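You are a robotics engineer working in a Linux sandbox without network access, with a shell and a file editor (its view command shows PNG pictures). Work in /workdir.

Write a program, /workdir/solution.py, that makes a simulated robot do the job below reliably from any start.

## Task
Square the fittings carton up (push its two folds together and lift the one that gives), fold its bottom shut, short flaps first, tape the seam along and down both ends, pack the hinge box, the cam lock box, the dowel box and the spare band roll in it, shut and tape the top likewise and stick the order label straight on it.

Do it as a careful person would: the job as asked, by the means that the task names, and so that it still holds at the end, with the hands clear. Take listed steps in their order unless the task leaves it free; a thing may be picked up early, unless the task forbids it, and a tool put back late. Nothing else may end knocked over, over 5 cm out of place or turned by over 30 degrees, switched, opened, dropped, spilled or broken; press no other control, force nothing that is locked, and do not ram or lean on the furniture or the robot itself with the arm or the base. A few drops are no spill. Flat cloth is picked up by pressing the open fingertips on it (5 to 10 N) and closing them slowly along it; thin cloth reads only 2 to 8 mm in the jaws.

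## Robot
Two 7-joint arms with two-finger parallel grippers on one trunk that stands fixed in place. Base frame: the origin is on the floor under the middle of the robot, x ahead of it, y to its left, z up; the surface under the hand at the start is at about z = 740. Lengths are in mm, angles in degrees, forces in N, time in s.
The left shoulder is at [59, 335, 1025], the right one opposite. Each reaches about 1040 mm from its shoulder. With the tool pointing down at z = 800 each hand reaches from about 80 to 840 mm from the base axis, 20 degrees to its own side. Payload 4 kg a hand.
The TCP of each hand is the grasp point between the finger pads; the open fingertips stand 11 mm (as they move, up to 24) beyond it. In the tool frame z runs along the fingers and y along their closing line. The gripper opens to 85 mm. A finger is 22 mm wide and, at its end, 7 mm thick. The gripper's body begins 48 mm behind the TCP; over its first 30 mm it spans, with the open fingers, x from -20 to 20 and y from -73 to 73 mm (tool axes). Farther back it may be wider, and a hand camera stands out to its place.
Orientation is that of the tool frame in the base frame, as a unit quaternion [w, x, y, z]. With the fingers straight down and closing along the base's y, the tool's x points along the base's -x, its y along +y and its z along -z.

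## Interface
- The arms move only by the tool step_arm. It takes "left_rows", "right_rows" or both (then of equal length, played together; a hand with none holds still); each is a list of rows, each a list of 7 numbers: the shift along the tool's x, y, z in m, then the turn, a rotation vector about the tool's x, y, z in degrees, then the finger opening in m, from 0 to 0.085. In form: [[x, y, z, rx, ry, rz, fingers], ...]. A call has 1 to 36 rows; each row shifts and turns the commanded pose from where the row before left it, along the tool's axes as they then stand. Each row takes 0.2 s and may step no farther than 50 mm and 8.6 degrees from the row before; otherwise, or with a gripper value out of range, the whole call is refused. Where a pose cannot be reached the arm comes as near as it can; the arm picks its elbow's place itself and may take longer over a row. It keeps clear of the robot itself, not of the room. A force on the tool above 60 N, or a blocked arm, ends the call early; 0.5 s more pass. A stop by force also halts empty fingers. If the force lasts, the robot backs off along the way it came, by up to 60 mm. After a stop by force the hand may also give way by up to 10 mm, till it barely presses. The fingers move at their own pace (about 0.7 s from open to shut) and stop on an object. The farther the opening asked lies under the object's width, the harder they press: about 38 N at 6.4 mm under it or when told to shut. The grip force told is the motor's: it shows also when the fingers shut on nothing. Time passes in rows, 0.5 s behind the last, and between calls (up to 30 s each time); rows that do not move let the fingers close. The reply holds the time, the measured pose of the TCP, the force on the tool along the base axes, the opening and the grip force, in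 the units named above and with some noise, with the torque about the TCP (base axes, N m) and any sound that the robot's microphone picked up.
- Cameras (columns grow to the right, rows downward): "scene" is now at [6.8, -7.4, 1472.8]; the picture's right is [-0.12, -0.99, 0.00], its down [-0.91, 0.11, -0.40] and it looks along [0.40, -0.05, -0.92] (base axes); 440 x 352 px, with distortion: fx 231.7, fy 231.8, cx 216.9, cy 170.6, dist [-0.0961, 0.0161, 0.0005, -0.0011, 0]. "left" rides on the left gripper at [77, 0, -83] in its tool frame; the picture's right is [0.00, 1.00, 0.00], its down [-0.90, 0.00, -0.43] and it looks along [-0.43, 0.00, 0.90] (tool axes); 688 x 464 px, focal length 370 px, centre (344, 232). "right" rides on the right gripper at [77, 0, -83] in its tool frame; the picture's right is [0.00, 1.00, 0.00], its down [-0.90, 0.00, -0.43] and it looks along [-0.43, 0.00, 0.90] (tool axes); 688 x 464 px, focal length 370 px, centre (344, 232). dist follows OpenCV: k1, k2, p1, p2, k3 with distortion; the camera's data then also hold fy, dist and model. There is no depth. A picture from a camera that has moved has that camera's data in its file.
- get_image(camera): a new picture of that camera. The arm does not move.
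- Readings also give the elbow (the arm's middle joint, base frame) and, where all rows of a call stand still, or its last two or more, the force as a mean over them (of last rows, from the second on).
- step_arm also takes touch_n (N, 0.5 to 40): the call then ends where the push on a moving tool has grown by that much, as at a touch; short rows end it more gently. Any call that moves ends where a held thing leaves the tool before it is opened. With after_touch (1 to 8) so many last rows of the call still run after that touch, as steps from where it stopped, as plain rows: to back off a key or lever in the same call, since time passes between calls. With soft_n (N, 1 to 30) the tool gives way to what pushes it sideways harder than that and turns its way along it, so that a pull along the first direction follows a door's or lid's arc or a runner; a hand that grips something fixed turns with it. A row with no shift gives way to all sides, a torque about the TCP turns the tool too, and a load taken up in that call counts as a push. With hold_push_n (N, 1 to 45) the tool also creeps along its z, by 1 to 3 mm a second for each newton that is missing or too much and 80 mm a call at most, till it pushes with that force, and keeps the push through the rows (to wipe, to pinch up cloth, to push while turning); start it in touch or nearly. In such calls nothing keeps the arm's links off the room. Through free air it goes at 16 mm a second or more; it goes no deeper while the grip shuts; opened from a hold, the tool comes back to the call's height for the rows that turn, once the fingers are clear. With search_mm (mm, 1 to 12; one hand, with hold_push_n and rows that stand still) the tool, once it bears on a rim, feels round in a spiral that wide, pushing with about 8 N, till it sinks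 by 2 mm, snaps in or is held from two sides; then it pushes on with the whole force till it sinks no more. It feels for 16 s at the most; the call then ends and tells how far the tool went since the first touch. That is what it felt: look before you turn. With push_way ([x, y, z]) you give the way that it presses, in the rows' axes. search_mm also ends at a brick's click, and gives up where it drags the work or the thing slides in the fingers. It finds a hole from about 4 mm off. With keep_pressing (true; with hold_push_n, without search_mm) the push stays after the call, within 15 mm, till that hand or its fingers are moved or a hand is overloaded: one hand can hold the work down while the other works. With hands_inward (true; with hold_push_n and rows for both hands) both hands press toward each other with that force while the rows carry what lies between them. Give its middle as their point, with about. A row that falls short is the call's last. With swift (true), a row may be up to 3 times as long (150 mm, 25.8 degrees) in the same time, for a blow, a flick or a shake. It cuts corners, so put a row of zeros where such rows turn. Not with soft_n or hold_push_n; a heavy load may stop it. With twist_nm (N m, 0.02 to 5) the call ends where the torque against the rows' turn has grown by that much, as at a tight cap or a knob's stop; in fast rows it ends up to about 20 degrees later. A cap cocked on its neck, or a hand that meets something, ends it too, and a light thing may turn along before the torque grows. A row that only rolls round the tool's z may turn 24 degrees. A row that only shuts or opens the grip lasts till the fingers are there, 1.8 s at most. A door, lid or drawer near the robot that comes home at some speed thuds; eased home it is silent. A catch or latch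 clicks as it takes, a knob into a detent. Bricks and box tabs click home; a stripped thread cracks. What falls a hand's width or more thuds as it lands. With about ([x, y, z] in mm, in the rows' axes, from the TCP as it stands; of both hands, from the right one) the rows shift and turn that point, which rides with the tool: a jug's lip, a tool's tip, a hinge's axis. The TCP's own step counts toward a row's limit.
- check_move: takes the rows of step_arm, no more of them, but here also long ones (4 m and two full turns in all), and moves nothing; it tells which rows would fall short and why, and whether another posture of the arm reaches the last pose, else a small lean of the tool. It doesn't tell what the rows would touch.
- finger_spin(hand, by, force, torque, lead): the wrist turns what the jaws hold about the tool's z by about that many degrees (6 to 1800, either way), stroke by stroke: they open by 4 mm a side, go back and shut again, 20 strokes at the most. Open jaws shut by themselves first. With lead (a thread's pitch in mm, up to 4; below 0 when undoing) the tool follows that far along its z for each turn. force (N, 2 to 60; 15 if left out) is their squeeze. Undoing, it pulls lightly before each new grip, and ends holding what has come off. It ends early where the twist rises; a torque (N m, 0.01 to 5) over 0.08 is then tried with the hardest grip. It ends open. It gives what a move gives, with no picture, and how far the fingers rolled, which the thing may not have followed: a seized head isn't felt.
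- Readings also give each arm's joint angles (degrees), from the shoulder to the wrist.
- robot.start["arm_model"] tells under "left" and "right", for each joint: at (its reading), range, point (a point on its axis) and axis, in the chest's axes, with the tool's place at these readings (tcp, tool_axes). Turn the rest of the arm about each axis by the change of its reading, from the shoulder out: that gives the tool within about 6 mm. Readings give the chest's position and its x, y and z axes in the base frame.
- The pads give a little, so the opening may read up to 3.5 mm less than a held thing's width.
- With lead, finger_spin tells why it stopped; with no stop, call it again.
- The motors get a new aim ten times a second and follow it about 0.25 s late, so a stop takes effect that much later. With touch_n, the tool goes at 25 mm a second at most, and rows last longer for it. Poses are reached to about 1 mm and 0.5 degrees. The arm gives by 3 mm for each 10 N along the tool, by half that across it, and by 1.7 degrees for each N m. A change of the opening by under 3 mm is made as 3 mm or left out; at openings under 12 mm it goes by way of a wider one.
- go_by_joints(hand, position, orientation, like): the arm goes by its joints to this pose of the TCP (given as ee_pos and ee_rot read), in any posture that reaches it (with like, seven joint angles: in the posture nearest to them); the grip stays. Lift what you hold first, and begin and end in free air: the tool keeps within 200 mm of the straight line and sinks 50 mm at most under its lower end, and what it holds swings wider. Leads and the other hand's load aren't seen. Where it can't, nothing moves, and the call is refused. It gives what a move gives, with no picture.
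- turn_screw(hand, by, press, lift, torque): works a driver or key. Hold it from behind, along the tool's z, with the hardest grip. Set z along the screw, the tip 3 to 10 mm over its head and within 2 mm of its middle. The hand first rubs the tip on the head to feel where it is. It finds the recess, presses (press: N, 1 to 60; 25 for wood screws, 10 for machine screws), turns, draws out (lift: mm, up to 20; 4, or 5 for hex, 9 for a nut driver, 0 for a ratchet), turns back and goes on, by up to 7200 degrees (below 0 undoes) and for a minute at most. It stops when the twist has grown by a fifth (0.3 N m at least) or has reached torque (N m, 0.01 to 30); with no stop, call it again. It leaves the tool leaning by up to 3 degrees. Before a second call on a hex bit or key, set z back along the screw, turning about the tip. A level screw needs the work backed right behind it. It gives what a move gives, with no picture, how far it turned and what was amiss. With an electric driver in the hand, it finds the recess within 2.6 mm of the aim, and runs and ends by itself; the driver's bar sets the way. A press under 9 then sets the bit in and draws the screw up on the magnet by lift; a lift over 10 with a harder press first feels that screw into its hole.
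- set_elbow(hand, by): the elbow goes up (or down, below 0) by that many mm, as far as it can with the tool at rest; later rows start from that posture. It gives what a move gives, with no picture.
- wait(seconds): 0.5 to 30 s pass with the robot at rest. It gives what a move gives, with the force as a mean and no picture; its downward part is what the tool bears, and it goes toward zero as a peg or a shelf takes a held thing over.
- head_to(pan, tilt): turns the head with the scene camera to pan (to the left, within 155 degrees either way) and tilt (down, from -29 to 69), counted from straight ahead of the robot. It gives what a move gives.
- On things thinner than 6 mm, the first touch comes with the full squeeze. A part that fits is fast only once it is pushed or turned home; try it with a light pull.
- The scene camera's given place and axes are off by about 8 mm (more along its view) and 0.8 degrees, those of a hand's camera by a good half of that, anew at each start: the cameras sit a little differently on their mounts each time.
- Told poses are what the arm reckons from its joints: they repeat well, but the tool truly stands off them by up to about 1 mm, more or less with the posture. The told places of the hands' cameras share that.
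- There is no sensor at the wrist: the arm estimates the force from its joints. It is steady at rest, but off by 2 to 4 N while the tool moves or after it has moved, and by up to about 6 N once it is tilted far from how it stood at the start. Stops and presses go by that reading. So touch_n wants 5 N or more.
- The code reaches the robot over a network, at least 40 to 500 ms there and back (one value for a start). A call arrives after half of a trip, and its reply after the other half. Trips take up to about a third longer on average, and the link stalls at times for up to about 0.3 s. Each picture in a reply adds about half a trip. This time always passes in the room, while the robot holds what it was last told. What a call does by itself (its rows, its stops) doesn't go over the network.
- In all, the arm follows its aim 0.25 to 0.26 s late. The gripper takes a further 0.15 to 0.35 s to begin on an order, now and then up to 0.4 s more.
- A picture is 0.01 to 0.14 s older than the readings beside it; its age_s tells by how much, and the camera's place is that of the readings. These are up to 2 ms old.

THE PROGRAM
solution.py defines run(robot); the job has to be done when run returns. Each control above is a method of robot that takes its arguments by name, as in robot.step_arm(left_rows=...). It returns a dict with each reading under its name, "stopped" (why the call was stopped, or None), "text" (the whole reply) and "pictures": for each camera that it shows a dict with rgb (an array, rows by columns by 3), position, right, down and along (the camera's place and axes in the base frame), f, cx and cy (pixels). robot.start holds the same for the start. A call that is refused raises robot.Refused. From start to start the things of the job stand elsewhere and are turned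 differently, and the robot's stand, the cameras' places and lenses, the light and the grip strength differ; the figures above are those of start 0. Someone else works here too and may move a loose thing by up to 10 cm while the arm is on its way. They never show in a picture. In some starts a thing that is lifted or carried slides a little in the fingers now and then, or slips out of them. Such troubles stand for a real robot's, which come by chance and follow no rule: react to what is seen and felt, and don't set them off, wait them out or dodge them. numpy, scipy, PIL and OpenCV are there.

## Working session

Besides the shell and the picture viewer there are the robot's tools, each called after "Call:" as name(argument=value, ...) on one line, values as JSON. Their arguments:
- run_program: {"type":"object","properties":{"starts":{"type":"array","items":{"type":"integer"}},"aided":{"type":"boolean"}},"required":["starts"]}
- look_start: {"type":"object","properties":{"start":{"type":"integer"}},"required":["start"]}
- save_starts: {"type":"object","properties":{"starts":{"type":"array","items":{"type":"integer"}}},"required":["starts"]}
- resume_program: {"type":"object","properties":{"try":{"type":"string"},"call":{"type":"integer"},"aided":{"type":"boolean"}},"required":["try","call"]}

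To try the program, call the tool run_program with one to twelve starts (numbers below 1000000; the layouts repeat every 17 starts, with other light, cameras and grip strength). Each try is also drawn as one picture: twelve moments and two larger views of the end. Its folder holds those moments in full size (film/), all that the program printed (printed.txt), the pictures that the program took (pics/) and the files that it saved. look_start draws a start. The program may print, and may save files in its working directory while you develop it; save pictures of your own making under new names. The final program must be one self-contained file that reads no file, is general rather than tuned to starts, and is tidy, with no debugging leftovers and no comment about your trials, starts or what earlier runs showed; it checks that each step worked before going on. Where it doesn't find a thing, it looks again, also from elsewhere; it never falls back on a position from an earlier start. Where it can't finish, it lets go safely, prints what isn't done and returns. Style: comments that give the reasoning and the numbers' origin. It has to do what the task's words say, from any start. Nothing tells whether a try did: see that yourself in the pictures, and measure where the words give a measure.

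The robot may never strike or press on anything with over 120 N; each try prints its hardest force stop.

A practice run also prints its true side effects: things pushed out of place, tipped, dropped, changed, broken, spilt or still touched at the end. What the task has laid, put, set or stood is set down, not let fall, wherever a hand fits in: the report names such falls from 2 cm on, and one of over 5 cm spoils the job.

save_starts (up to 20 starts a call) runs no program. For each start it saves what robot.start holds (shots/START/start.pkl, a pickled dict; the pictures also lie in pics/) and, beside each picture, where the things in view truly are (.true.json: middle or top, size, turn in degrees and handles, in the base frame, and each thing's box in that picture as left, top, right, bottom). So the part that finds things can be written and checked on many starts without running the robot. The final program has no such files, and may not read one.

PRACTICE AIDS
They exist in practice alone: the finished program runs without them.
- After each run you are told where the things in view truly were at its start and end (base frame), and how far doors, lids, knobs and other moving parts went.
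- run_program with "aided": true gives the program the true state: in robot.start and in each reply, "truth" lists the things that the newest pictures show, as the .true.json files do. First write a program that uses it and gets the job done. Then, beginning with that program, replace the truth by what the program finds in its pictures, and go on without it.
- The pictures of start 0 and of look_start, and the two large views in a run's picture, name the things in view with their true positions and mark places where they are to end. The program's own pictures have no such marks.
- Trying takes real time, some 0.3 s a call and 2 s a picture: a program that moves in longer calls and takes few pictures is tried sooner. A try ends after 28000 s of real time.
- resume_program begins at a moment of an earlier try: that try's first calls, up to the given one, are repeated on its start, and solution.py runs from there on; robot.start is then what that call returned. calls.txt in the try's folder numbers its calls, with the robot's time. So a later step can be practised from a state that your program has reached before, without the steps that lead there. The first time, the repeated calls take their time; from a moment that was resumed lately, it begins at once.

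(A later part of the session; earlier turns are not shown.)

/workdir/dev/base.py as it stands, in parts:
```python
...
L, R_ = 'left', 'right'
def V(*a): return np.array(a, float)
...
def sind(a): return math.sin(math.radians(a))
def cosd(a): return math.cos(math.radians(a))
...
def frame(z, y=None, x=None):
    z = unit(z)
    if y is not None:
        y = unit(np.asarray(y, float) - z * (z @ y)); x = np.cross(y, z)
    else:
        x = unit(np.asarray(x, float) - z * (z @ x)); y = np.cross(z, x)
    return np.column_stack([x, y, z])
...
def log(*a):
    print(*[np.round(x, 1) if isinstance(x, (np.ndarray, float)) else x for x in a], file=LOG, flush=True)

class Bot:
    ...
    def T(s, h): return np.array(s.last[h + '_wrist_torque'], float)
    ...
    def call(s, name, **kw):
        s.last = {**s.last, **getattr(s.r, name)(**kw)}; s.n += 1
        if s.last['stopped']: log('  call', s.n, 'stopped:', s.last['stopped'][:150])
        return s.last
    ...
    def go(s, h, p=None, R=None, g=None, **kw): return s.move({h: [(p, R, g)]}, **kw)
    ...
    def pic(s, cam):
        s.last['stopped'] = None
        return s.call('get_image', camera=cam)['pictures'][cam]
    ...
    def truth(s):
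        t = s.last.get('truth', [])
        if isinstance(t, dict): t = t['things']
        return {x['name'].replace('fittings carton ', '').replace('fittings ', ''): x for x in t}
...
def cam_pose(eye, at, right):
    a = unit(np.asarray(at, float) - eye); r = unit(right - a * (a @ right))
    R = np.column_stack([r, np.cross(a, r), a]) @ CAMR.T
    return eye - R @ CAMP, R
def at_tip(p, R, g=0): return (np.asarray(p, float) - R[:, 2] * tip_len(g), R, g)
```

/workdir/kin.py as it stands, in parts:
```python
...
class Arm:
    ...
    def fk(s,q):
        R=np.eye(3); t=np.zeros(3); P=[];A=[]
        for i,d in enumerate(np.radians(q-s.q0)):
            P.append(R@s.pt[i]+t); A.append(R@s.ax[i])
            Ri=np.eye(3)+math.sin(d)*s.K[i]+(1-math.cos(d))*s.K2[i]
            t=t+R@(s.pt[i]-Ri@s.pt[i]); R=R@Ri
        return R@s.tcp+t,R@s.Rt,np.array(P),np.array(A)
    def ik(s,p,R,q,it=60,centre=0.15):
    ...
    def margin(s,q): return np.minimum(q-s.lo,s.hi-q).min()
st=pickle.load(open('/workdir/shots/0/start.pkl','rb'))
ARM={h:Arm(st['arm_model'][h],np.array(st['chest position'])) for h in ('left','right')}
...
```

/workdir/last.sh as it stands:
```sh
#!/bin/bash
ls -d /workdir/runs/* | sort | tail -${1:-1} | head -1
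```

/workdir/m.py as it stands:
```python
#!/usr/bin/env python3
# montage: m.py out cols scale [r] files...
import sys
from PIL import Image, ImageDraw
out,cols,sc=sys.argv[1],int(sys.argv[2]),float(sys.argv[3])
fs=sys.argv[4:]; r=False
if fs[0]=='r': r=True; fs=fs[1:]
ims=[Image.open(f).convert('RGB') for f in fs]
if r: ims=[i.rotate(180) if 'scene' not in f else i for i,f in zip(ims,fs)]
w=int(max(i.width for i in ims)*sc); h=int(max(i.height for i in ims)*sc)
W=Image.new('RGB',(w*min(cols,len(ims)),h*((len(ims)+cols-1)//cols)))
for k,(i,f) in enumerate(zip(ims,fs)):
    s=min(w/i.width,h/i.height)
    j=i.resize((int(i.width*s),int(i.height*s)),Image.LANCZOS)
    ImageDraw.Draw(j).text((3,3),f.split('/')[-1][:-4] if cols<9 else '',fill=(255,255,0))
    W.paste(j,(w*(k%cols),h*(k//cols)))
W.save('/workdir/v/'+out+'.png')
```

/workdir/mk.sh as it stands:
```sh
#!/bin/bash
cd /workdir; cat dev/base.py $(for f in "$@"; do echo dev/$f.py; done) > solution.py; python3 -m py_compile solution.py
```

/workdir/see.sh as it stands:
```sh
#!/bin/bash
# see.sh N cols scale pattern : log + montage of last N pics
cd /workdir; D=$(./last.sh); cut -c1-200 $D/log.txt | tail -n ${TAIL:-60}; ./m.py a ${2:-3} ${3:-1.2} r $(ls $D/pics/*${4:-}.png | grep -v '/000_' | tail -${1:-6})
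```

View /workdir/v/a.png

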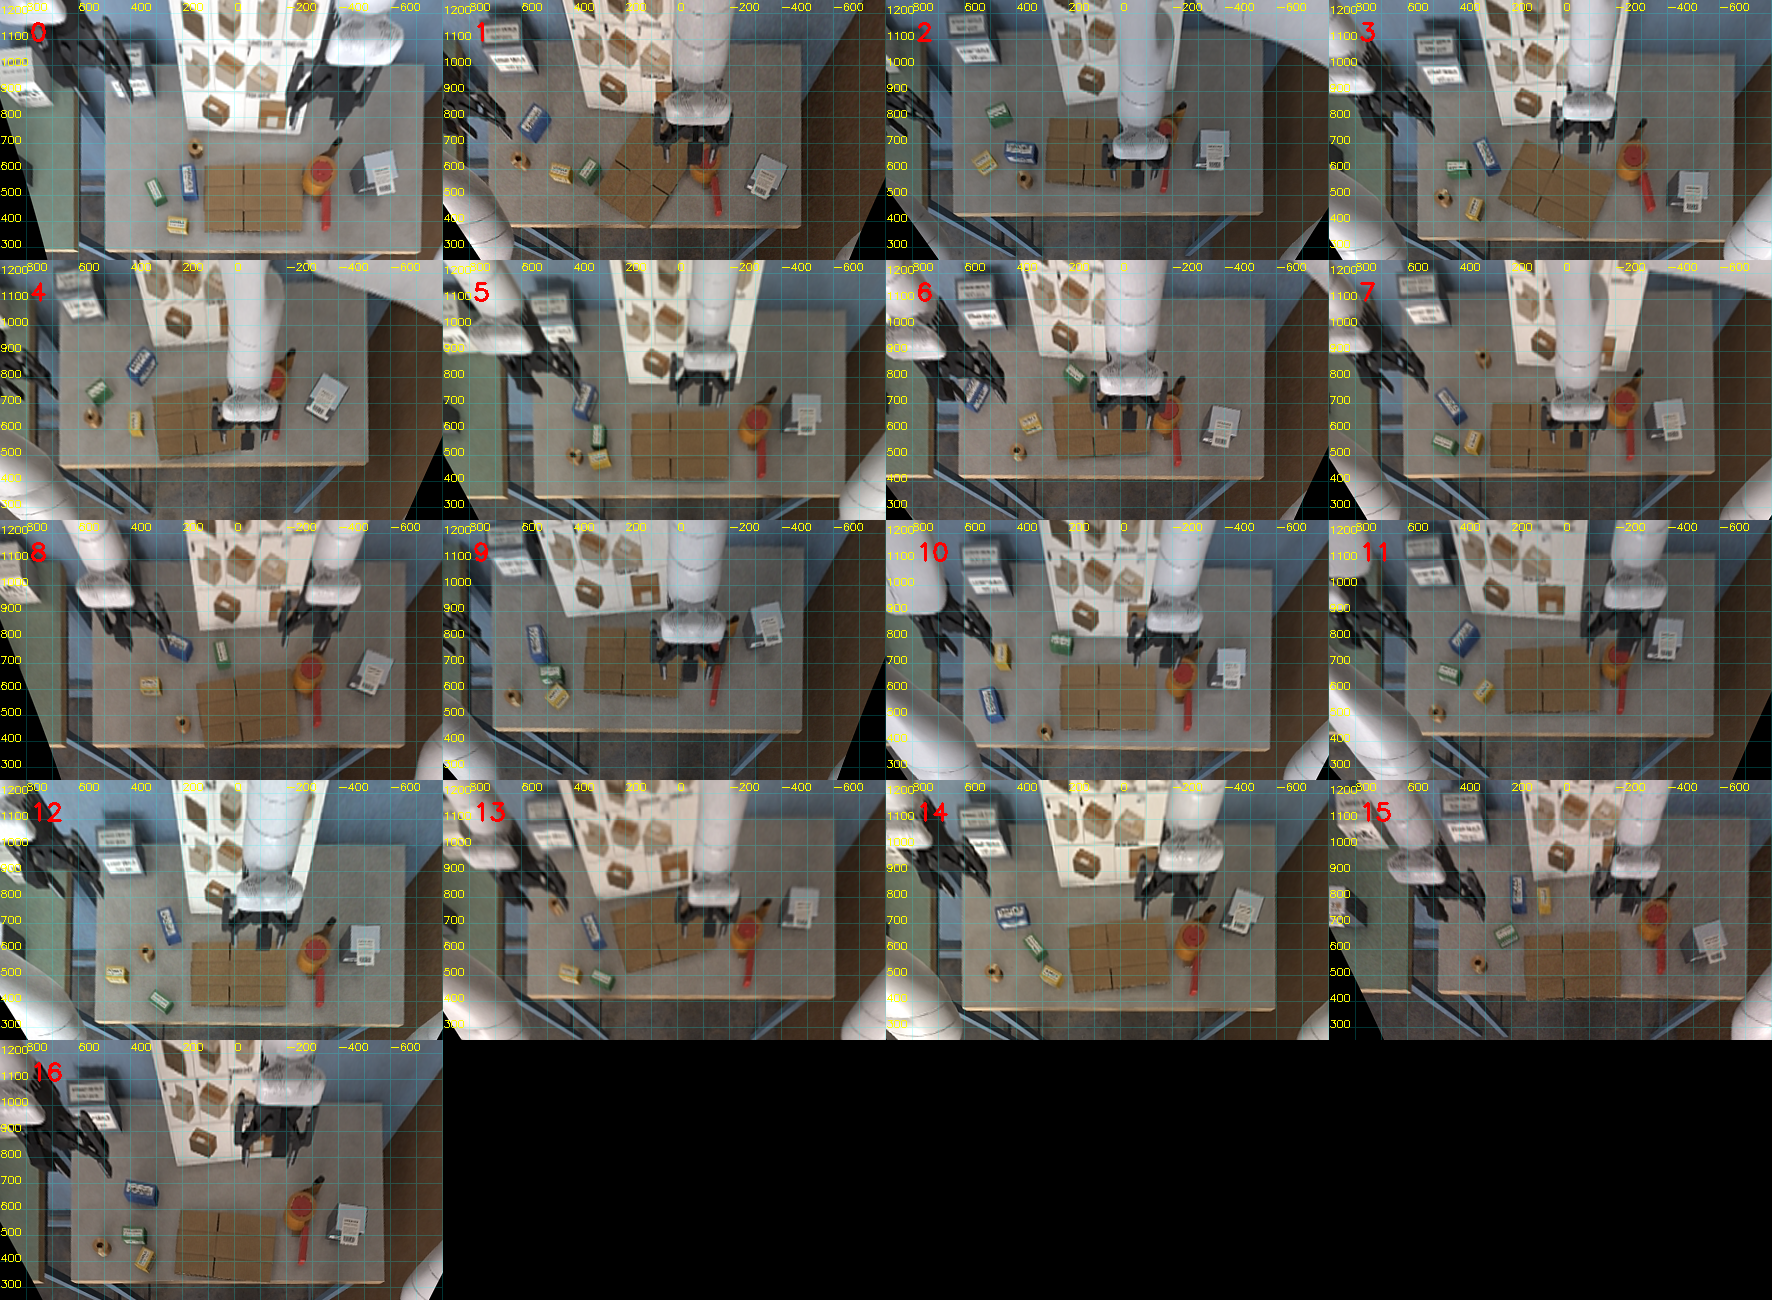

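```bash
cd /workdir; cat > feas.py <<'E'
import os; os.chdir('/tmp'); import sys; sys.path.insert(0,'/workdir')
from kin import *
exec(open('/workdir/dev/base.py').read())
A=ARM['right']
def gunpose(P,t,phi,sx):
    gx=-Z*cosd(phi)-t*sind(phi); gy=-t*cosd(phi)+Z*sind(phi); gz=np.cross(gx,gy)
    return P-183*gx+32*gy, frame(-gz,x=sx*gx)
def traj(C,psi,zt,sx):
    t=V(-cosd(psi),sind(psi),0)
    return [gunpose(V(*C,zt+h)+s*t,t,phi,sx) for s,h,phi in [(-140,-50,-5),(-126,12,0),(-40,12,10),(40,12,25),(126,12,45),(130,-50,52),(150,-60,20)]]
rng=np.random.default_rng(0)
seeds=[rng.uniform(A.lo,A.hi)*.8 for _ in range(10)]
def best(T):
    bm=(-99,None)
    for s in seeds:
        q,e=A.ik(*T[3],s,40)
        if e>2: continue
        m=A.margin(q); ok=True; Q=[q]
        for seq in (T[4:],T[2::-1]):
            q1=q
            for p,R in seq:
                q1,e=A.ik(p,R,q1,22); m=min(m,A.margin(q1)); Q.append(q1)
                el=A.fk(q1)[2][3]
                if e>2 or el[2]<880 or el[1]>-150: ok=False;break
            if not ok: break
        if ok and m>bm[0]: bm=(m,q)
    return bm
if __name__=='__main__':
  for sx in (-1,1):
    for psi in (0,20,40,60):
        print('sx',sx,'psi',psi)
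        for cx in (450,520,590,650):
            r=[best(traj((cx,cy),psi,844,sx)) for cy in (-40,60,160)]
            print('  ',cx,[int(x[0]) for x in r], r[1][1].round() if r[1][1] is not None else '')
E
time python3 feas.py
```

```text
sx -1 psi 0
   450 [-99, -99, 0] 
   520 [-99, 0, 9] [ -32.   95.  -95.  118. -118.   -7. -125.]
   590 [10, 12, -99] [-30.  88. -87. 105. -11.  16. 126.]
   650 [-99, -99, -99] 
sx -1 psi 20
   450 [-99, -99, -99] 
   520 [-99, -99, -99] 
   590 [-99, 6, 11] [ -12.   55.  -49.  121. -131.   51. -140.]
   650 [4, 15, 27] [-24.  94. -94. 110. -14. -17. 133.]
sx -1 psi 40
   450 [-99, -99, -99] 
   520 [-99, -99, -99] 
   590 [-99, -99, -99] 
   650 [2, -99, -99] 
sx -1 psi 60
   450 [-99, -99, -99] 
   520 [-99, -99, -99] 
   590 [-99, -99, -99] 
   650 [-99, -99, -99] 
sx 1 psi 0
   450 [-99, -99, 0] 
   520 [-99, 0, 9] [-23.  59. -55. 118. -90.  44.  13.]
   590 [10, 12, -99] [ -29.   99. -100.  105.   43.   20. -103.]
   650 [-99, -99, -99] 
sx 1 psi 20
   450 [-99, -99, -99] 
   520 [-99, -99, -99] 
   590 [-99, 6, 20] [ -22.   74.  -73.  121.   33.  -33. -109.]
   650 [7, 15, 27] [-24.  85. -84. 110.  21. -17. -90.]
sx 1 psi 40
   450 [-99, -99, -99] 
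   520 [-99, -99, -99] 
   590 [3, -99, -99] 
   650 [10, 24, -99] [  -7.   67.  -65.  117.   11.  -58. -103.]
sx 1 psi 60
   450 [-99, -99, -99] 
   520 [-99, -99, -99] 
   590 [-99, -99, -99] 
   650 [-99, -99, -99] 
real	0m10.333s
user	0m10.516s
sys	0m0.020s
```

```bash
cd /workdir
sed -n '/^class Arm/,/def margin/p' kin.py > dev/arm.py
cat > dev/e1.py <<'E'
SX = 1
def gunpose(P, t, phi):
    gx = -Z * cosd(phi) - t * sind(phi); gy = -t * cosd(phi) + Z * sind(phi); gz = np.cross(gx, gy)
    return P - 183 * gx + 32 * gy, frame(-gz, x=SX * gx)
def run(robot):
    b = Bot(robot)
    A = {h: Arm(robot.start['arm_model'][h], V(*robot.start['chest position'])) for h in (L, R_)}
    def jgo(h, p, R, seed=None):
        q, e = A[h].ik(p, R, b.q(h) if seed is None else seed); log('ik', q.round(), e)
        b.jgo(h, p, R, q); b.st('jgo', [h], q=True)
    b.call('head_to', pan=0, tilt=55)
    g = b.truth()['red tape gun']; gx = V(cosd(g['yaw']), sind(g['yaw']), 0); H = V(*g['handles'][0]) + 51 * gx
    Rg = frame(-Z, x=SX * gx)
    jgo(R_, H + 150 * Z, Rg, V(0, 40, -15, 95, 15, 45, -30))
    b.pic('right')
    b.go(R_, H + 8 * Z, g=50, mm=20); b.pic('right')
    b.go(R_, g=0, hold=4); b.st('grip'); log(b.last['right_opening'], b.last['right_grip_force'])
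    b.go(R_, H + 200 * Z, mm=15, hold=3); b.st('lift'); log(b.T(R_), b.truth()['red tape gun']); b.pic('right')
    RL = frame(-Z * cosd(50) - Y * sind(50), x=Y)
    jgo(L, at_tip(V(565, 170, 820), RL)[0], RL, V(-40, 68, -58, 103, 32, 35, 70))
    b.go(L, *at_tip(V(565, 170, 765), RL)); b.go(L, *at_tip(V(565, 170, 740), RL), mm=4, touch_n=6); b.go(L, b.cmd[L][0] - 8 * Z); b.st('hold')
    t = -X; off = V(0, 8, 0)
    def gp(x, z, phi):
        p, R = gunpose(V(x, 0, z), t, phi); return p - R[:, 2] * 8, R
    jgo(R_, *gp(660, 900, 0), V(-29, 99, -100, 105, 43, 20, -103))
    b.pic('scene'); log(b.truth().get('red tape gun'))
    b.go(R_, *gp(660, 785, 0), mm=20); b.pic('left'); b.st('above')
    b.go(R_, *gp(660, 750, 0), mm=4, touch_n=6); b.st('touch'); z = b.p(R_)[2] - 183; log(b.last['text'][-300:])
    b.go(R_, *gp(660, z - 5, 0), hold=2); b.st('press'); b.pic('left')
    for x in (640, 610, 580):
        b.go(R_, *gp(x, z - 5, 0), mm=6); b.st('run'); log(b.T(R_))
    b.pic('left'); log([n for n in b.truth()])
    b.go(R_, *gp(560, z + 40, 0), mm=6); b.st('lift'); b.pic('left'); b.pic('scene')
    log(b.last['truth'])
E
./mk.sh arm e1
```

```text
(no output)
```

Call:
run_program(starts=[10], aided=true)

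```text
start 10: the program ran to its end; ended at 59 s after 26 calls; force stops 0; side effects: pk carton left is still touched; pk gun is still touched; picture: runs/012_start10/film.png
truly, at the start (base frame, mm): fittings carton middle [565.0, 115.0, 742.0], turned -90.0 degrees; hinge box middle [520.0, 476.0, 757.0], turned -166.0 degrees; fittings carton inside top [523.0, 115.0, 818.0], turned -90.0 degrees; cam lock box middle [757.0, 216.0, 755.0], turned 80.0 degrees; dowel box middle [703.0, 437.0, 756.0], turned 179.0 degrees; spare band roll middle [425.0, 279.0, 751.0], turned -145.0 degrees; order label middle [602.0, -400.0, 815.0], turned -90.0 degrees; fittings carton back bottom flap middle [479.0, -35.0, 751.0], turned to 0.0 degrees (shut 90.0, open 0.0); fittings carton back wall middle [565.0, -35.0, 751.0], turned to 178.0 degrees (shut 90.0, open 0.0); fittings carton left bottom flap middle [483.0, 150.0, 748.0], turned to 0.0 degrees (shut 90.0, open 0.0); red tape gun middle [588.0, -245.0, 769.0], turned 0.0 degrees; fittings carton back top flap middle [651.0, -35.0, 751.0], turned to 0.0 degrees (shut 90.0, open 0.0); fittings carton left wall middle [565.0, 150.0, 748.0], turned to 2.0 degrees (shut 90.0, open 0.0); fittings carton front bottom flap middle [479.0, 115.0, 742.0], turned to 0.0 degrees (shut 90.0, open 0.0); fittings carton left top flap middle [647.0, 150.0, 748.0], turned to 0.0 degrees (shut 90.0, open 0.0); fittings carton front top flap middle [651.0, 115.0, 742.0], turned to 0.0 degrees (shut 90.0, open 0.0)
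truly, at the end (base frame, mm): fittings carton middle [565.0, 114.0, 742.0], turned -90.0 degrees; hinge box middle [520.0, 476.0, 757.0], turned -166.0 degrees; fittings carton inside top [523.0, 114.0, 818.0], turned -90.0 degrees; cam lock box middle [757.0, 216.0, 755.0], turned 80.0 degrees; spare band roll middle [425.0, 279.0, 751.0], turned -145.0 degrees; order label middle [602.0, -400.0, 815.0], turned -90.0 degrees; fittings carton left wall middle [565.0, 149.0, 748.0], turned to 2.0 degrees (shut 90.0, open 0.0); red tape gun middle [611.0, 0.0, 945.0], turned 142.0 degrees; fittings carton left top flap middle [648.0, 149.0, 748.0], turned to 0.0 degrees (shut 90.0, open 0.0); fittings carton left bottom flap middle [483.0, 150.0, 748.0], turned to 0.0 degrees (shut 90.0, open 0.0); fittings carton front top flap middle [652.0, 114.0, 742.0], turned to 0.0 degrees (shut 90.0, open 0.0); fittings carton front bottom flap middle [479.0, 114.0, 742.0], turned to 0.0 degrees (shut 90.0, open 0.0); fittings carton back wall middle [565.0, -36.0, 751.0], turned to 178.0 degrees (shut 90.0, open 0.0); fittings carton back bottom flap middle [479.0, -35.0, 751.0], turned to 0.0 degrees (shut 90.0, open 0.0); fittings carton back top flap middle [651.0, -36.0, 751.0], turned to 0.5 degrees (shut 90.0, open 0.0); carton leaflet middle [899.0, 20.0, 873.0], turned -90.0 degrees
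truly, parts that move: fittings carton back bottom flap turns from 90 (shut) to 0 (open) degrees: 0 at the start, 0 to 0 on the way, 0 at the end; fittings carton back wall turns from 90 (shut) to 0 (open) degrees: 178 at the start, 178 to 178 on the way, 178 at the end; fittings carton left bottom flap turns from 90 (shut) to 0 (open) degrees: 0 at the start, 0 to 0 on the way, 0 at the end; fittings carton back top flap turns from 90 (shut) to 0 (open) degrees: 0 at the start, 0 to 0.6 on the way, 0.5 at the end; fittings carton left wall turns from 90 (shut) to 0 (open) degrees: 2 at the start, 2 to 2 on the way, 2 at the end; fittings carton front bottom flap turns from 90 (shut) to 0 (open) degrees: 0 at the start, 0 to 0 on the way, 0 at the end; fittings carton left top flap turns from 90 (shut) to 0 (open) degrees: 0 at the start, 0 to 0 on the way, 0 at the end; fittings carton front top flap turns from 90 (shut) to 0 (open) degrees: 0 at the start, 0 to 0 on the way, 0 at the end
```

```bash
cd /workdir; ./see.sh 9 3 0.85 | sed 's/ W .*//'
```

```text
ik [ -5.  33. -20.  88.  12.  61. -18.] 0.0
2 jgo r[546 -262 919] e[-0 -0 -0] F[1 1 1] q[-4 33 -19 88 12 61 -18] | 565,115,742 y-90 t0
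6 grip l[486 364 1015] e[-0 0 0] F[1 0 -0] r[546 -262 776] e[-0 0 -1] F[0 1 -0] | 565,115,742 y-90 t0
22.0 29.0
7 lift l[487 364 1014] e[0 0 -0] F[1 0 -0] r[545 -262 968] e[-1 0 -0] F[1 1 -6] | 565,115,742 y-90 t0
[-0.2  0.4 -0. ] {'name': 'red tape gun', 'centre': [588.0, -244.0, 961.0], 'size': [307.0, 125.0, 58.0], 'yaw': 0.0, 'tilt': 1, 'foot_top_z': [930.0, 992.0], 'handles': [[494.0, -262.0, 962.0]]}
ik [ -33.  118. -136.   91.   86.   96.  175.] 240.0
9 jgo l[565 188 834] e[0 0 -0] F[-1 -0 -1] q[-27 55 -27 92 144 -51 125] | 565,115,742 y-90 t0
  call 11 stopped: stopped in row 5 (left hand): the force on the tool changed by as much as was asked; the commanded pose now lies on the row's line, as far along as th
12 hold l[565 188 772] e[-0 0 7] F[-5 5 13] r[545 -262 969] e[0 0 0] F[1 0 -4] | 565,115,742 y-90 t0
ik [-23.  85. -88.  60.  -5.  53. -91.] 0.0
13 jgo r[692 -8 1083] e[-0 0 -0] F[-0 1 -4] q[-23 83 -85 60 -8 54 -89] | 565,114,742 y-90 t0
{'name': 'red tape gun', 'centre': [710.0, 0.0, 1041.0], 'size': [307.0, 125.0, 58.0], 'yaw': 77.0, 'tilt': 91, 'foot_top_z': [887.0, 1195.0], 'handles': [[693.0, -1.0, 1135.0]]}
16 above l[566 188 772] e[0 0 7] F[-4 4 13] r[692 -8 967] e[0 -0 -1] F[1 0 -4] | 565,114,742 y-90 t0
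  call 17 stopped: stopped in row 8 (right hand): the force on the tool changed by as much as was asked; the commanded pose now lies on the row's line, as far along as t
17 touch l[566 188 772] e[0 0 0] F[-2 1 0] r[692 -8 948] e[0 0 0] F[2 1 0] | 565,114,742 y-90 t0
0, -290.0]
chest position: [-0.1, 0.2, 1024.8]
chest axes: [[1.0, 0.0, 0.0], [0.0, 1.0, 0.0], [0.0, 0.0, 1.0]]
head pan, tilt: [0.0, 55.0]
stopped in row 8 (right hand): the force on the tool changed by as much as was asked; the commanded pose now lies on the row's line, as far along as the tool got
18 press l[566 188 772] e[0 0 0] F[-2 0 -0] r[693 -8 947] e[1 -0 5] F[2 0 6] | 565,114,742 y-90 t0
20 run l[566 188 772] e[0 0 0] F[-2 0 -0] r[674 -8 947] e[2 -0 5] F[2 1 7] | 565,114,742 y-90 t0
[-0.1  0.3  0.7]
21 run l[566 188 772] e[0 0 0] F[-2 0 -0] r[643 -9 948] e[1 -1 5] F[1 1 8] | 565,114,742 y-90 t0
[-0.2  0.4  0.5]
22 run l[566 188 772] e[-0 0 0] F[-2 0 0] r[612 -8 948] e[0 -0 5] F[3 -0 7] | 565,114,742 y-90 t0
[-0.1  0.3  0.7]
['carton', 'hinge box', 'inside', 'cam lock box', 'spare band roll', 'order label', 'left wall', 'red tape gun', 'left bottom flap', 'left top flap', 'front bottom flap', 'front top flap', 'back top f
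24 lift l[566 188 772] e[0 0 0] F[-2 0 0] r[593 -8 987] e[1 -0 -0] F[-0 0 -4] | 565,114,742 y-90 t0
[{'name': 'fittings carton', 'centre': [565.0, 114.0, 742.0], 'size': [220.0, 96.0, 4.0], 'yaw': -90.0, 'tilt': 0, 'foot_top_z': [740.0, 743.0]}, {'name': 'hinge box', 'centre': [520.0, 476.0, 757.0],
```

View /workdir/v/a.png

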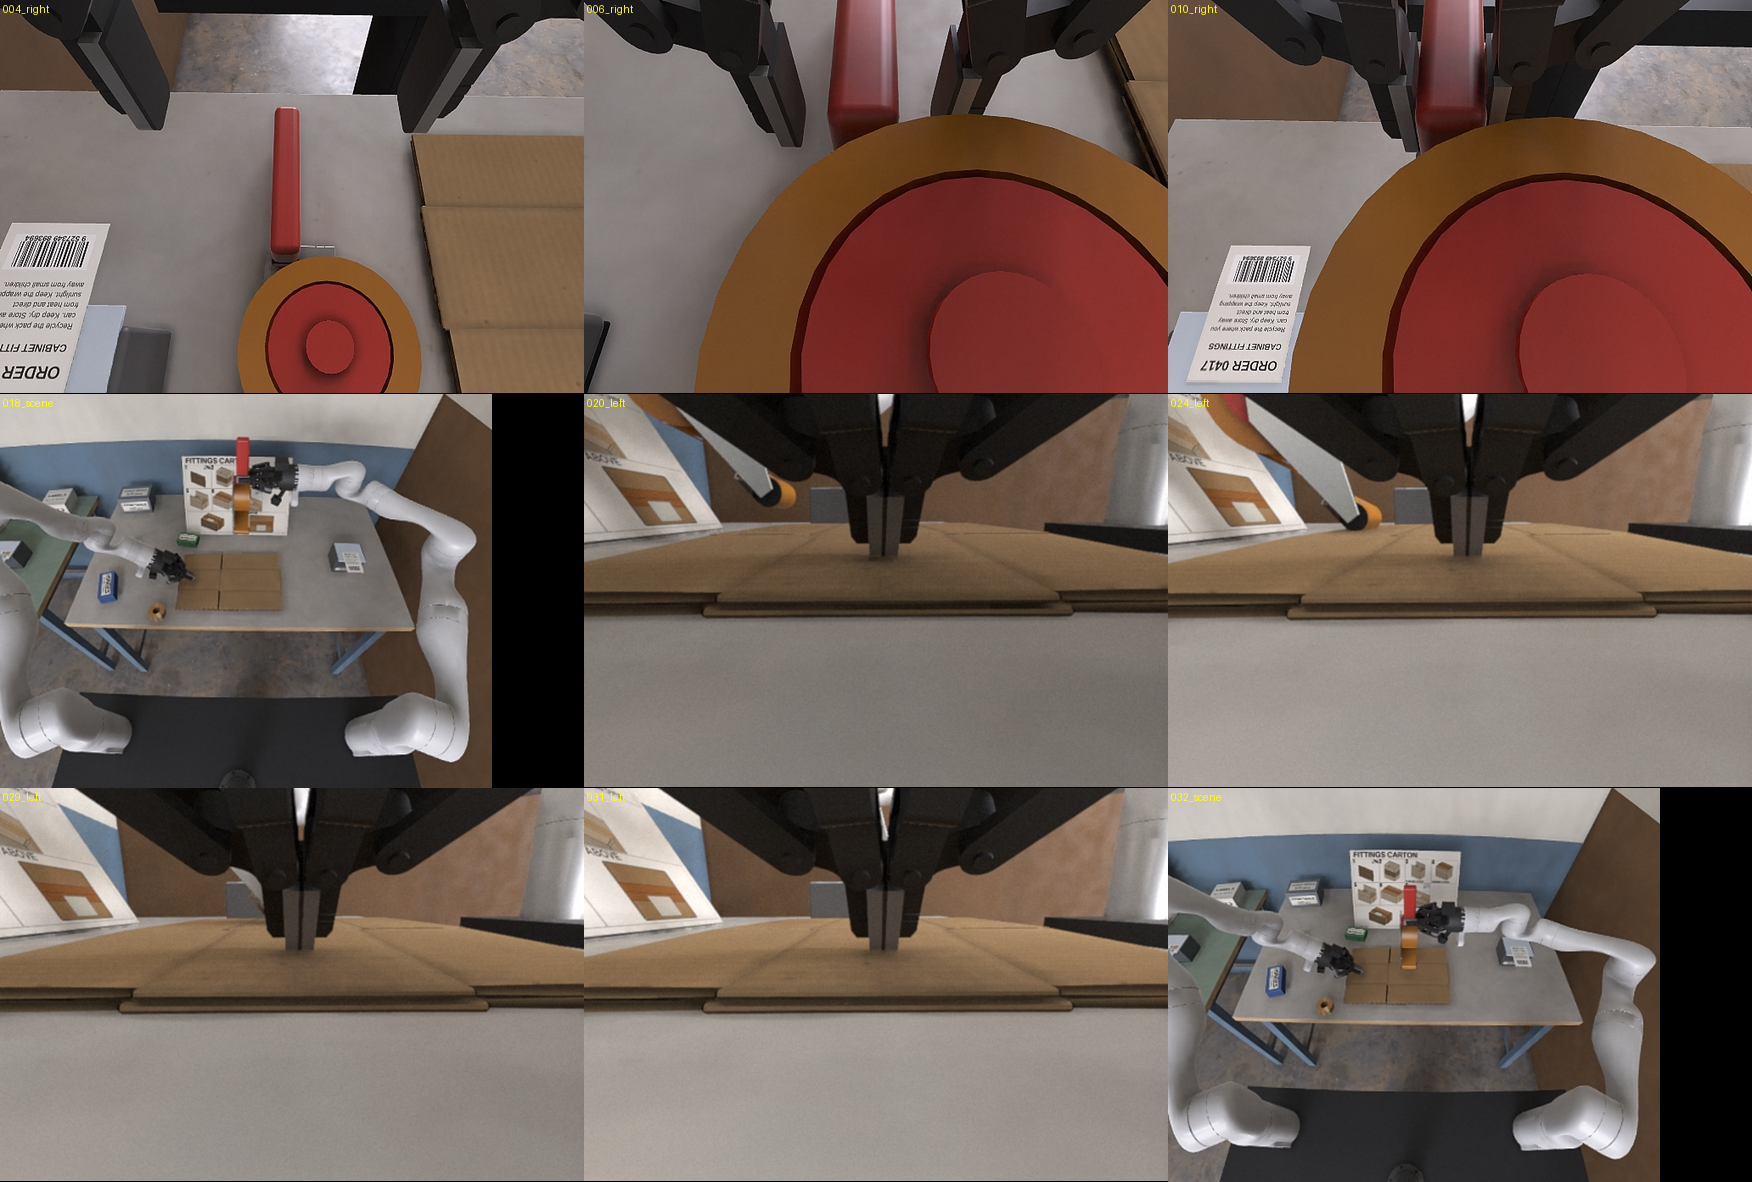

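```bash
cd /workdir
cat > dev/e1.py <<'E'
def run(robot):
    b = Bot(robot)
    b.grip[R_] = 0
    b.go(L, b.cmd[L][0] + V(0, 20, 80), g=85)
    b.go(L, *cam_pose(V(640, 200, 900), V(620, 0, 770), -X)); b.pic('left')
    b.go(L, *cam_pose(V(660, 130, 850), V(610, 0, 770), -X)); b.pic('left')
    b.pic('scene')
    log(b.last['text'])
E
./mk.sh arm e1
```

```text
(no output)
```

Call:
resume_program(try="012_start10", call=26, aided=true)

```text
start 10: the program ran to its end; ended at 66 s after 6 calls; force stops 0; side effects: pk gun is still touched; picture: runs/013_start10/film.png
truly, at the start (base frame, mm): fittings carton middle [565.0, 115.0, 742.0], turned -90.0 degrees; hinge box middle [520.0, 476.0, 757.0], turned -166.0 degrees; fittings carton inside top [523.0, 115.0, 818.0], turned -90.0 degrees; cam lock box middle [757.0, 216.0, 755.0], turned 80.0 degrees; dowel box middle [703.0, 437.0, 756.0], turned 179.0 degrees; spare band roll middle [425.0, 279.0, 751.0], turned -145.0 degrees; order label middle [602.0, -400.0, 815.0], turned -90.0 degrees; fittings carton back bottom flap middle [479.0, -35.0, 751.0], turned to 0.0 degrees (shut 90.0, open 0.0); fittings carton back wall middle [565.0, -35.0, 751.0], turned to 178.0 degrees (shut 90.0, open 0.0); fittings carton left bottom flap middle [483.0, 150.0, 748.0], turned to 0.0 degrees (shut 90.0, open 0.0); red tape gun middle [588.0, -245.0, 769.0], turned 0.0 degrees; fittings carton back top flap middle [651.0, -35.0, 751.0], turned to 0.0 degrees (shut 90.0, open 0.0); fittings carton left wall middle [565.0, 150.0, 748.0], turned to 2.0 degrees (shut 90.0, open 0.0); fittings carton front bottom flap middle [479.0, 115.0, 742.0], turned to 0.0 degrees (shut 90.0, open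 0.0); fittings carton left top flap middle [647.0, 150.0, 748.0], turned to 0.0 degrees (shut 90.0, open 0.0); fittings carton front top flap middle [651.0, 115.0, 742.0], turned to 0.0 degrees (shut 90.0, open 0.0)
truly, at the end (base frame, mm): hinge box middle [520.0, 476.0, 757.0], turned -166.0 degrees; fittings carton inside top [523.0, 114.0, 818.0], turned -90.0 degrees; cam lock box middle [757.0, 216.0, 755.0], turned 80.0 degrees; dowel box middle [703.0, 437.0, 756.0], turned 179.0 degrees; spare band roll middle [425.0, 279.0, 751.0], turned -145.0 degrees; order label middle [602.0, -400.0, 815.0], turned -90.0 degrees; red tape gun middle [611.0, 0.0, 945.0], turned 140.0 degrees; fittings carton left wall middle [565.0, 149.0, 748.0], turned to 2.0 degrees (shut 90.0, open 0.0); fittings carton left top flap middle [648.0, 149.0, 748.0], turned to 0.0 degrees (shut 90.0, open 0.0); fittings carton left bottom flap middle [483.0, 150.0, 748.0], turned to 0.0 degrees (shut 90.0, open 0.0); fittings carton front bottom flap middle [479.0, 114.0, 742.0], turned to 0.0 degrees (shut 90.0, open 0.0); fittings carton back wall middle [565.0, -36.0, 751.0], turned to 178.0 degrees (shut 90.0, open 0.0); fittings carton back top flap middle [651.0, -36.0, 751.0], turned to 0.5 degrees (shut 90.0, open 0.0); fittings carton back bottom flap middle [479.0, -35.0, 751.0], turned to 0.0 degrees (shut 90.0, open 0.0); carton leaflet middle [899.0, 20.0, 873.0], turned -90.0 degrees; order label dispenser middle [652.0, -400.0, 777.0], turned -90.0 degrees
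truly, parts that move: fittings carton back bottom flap turns from 90 (shut) to 0 (open) degrees: 0 at the start, 0 to 0 on the way, 0 at the end; fittings carton back wall turns from 90 (shut) to 0 (open) degrees: 178 at the start, 178 to 178 on the way, 178 at the end; fittings carton left bottom flap turns from 90 (shut) to 0 (open) degrees: 0 at the start, 0 to 0 on the way, 0 at the end; fittings carton back top flap turns from 90 (shut) to 0 (open) degrees: 0 at the start, 0 to 0.6 on the way, 0.5 at the end; fittings carton left wall turns from 90 (shut) to 0 (open) degrees: 2 at the start, 2 to 2 on the way, 2 at the end; fittings carton front bottom flap turns from 90 (shut) to 0 (open) degrees: 0 at the start, 0 to 0 on the way, 0 at the end; fittings carton left top flap turns from 90 (shut) to 0 (open) degrees: 0 at the start, 0 to 0 on the way, 0 at the end; fittings carton front top flap turns from 90 (shut) to 0 (open) degrees: 0 at the start, 0 to 0 on the way, 0 at the end
```

```bash
cd /workdir; TAIL=1 ./see.sh 3 2 1.2 | sed 's/ W .*//'
```

```text
taken
```

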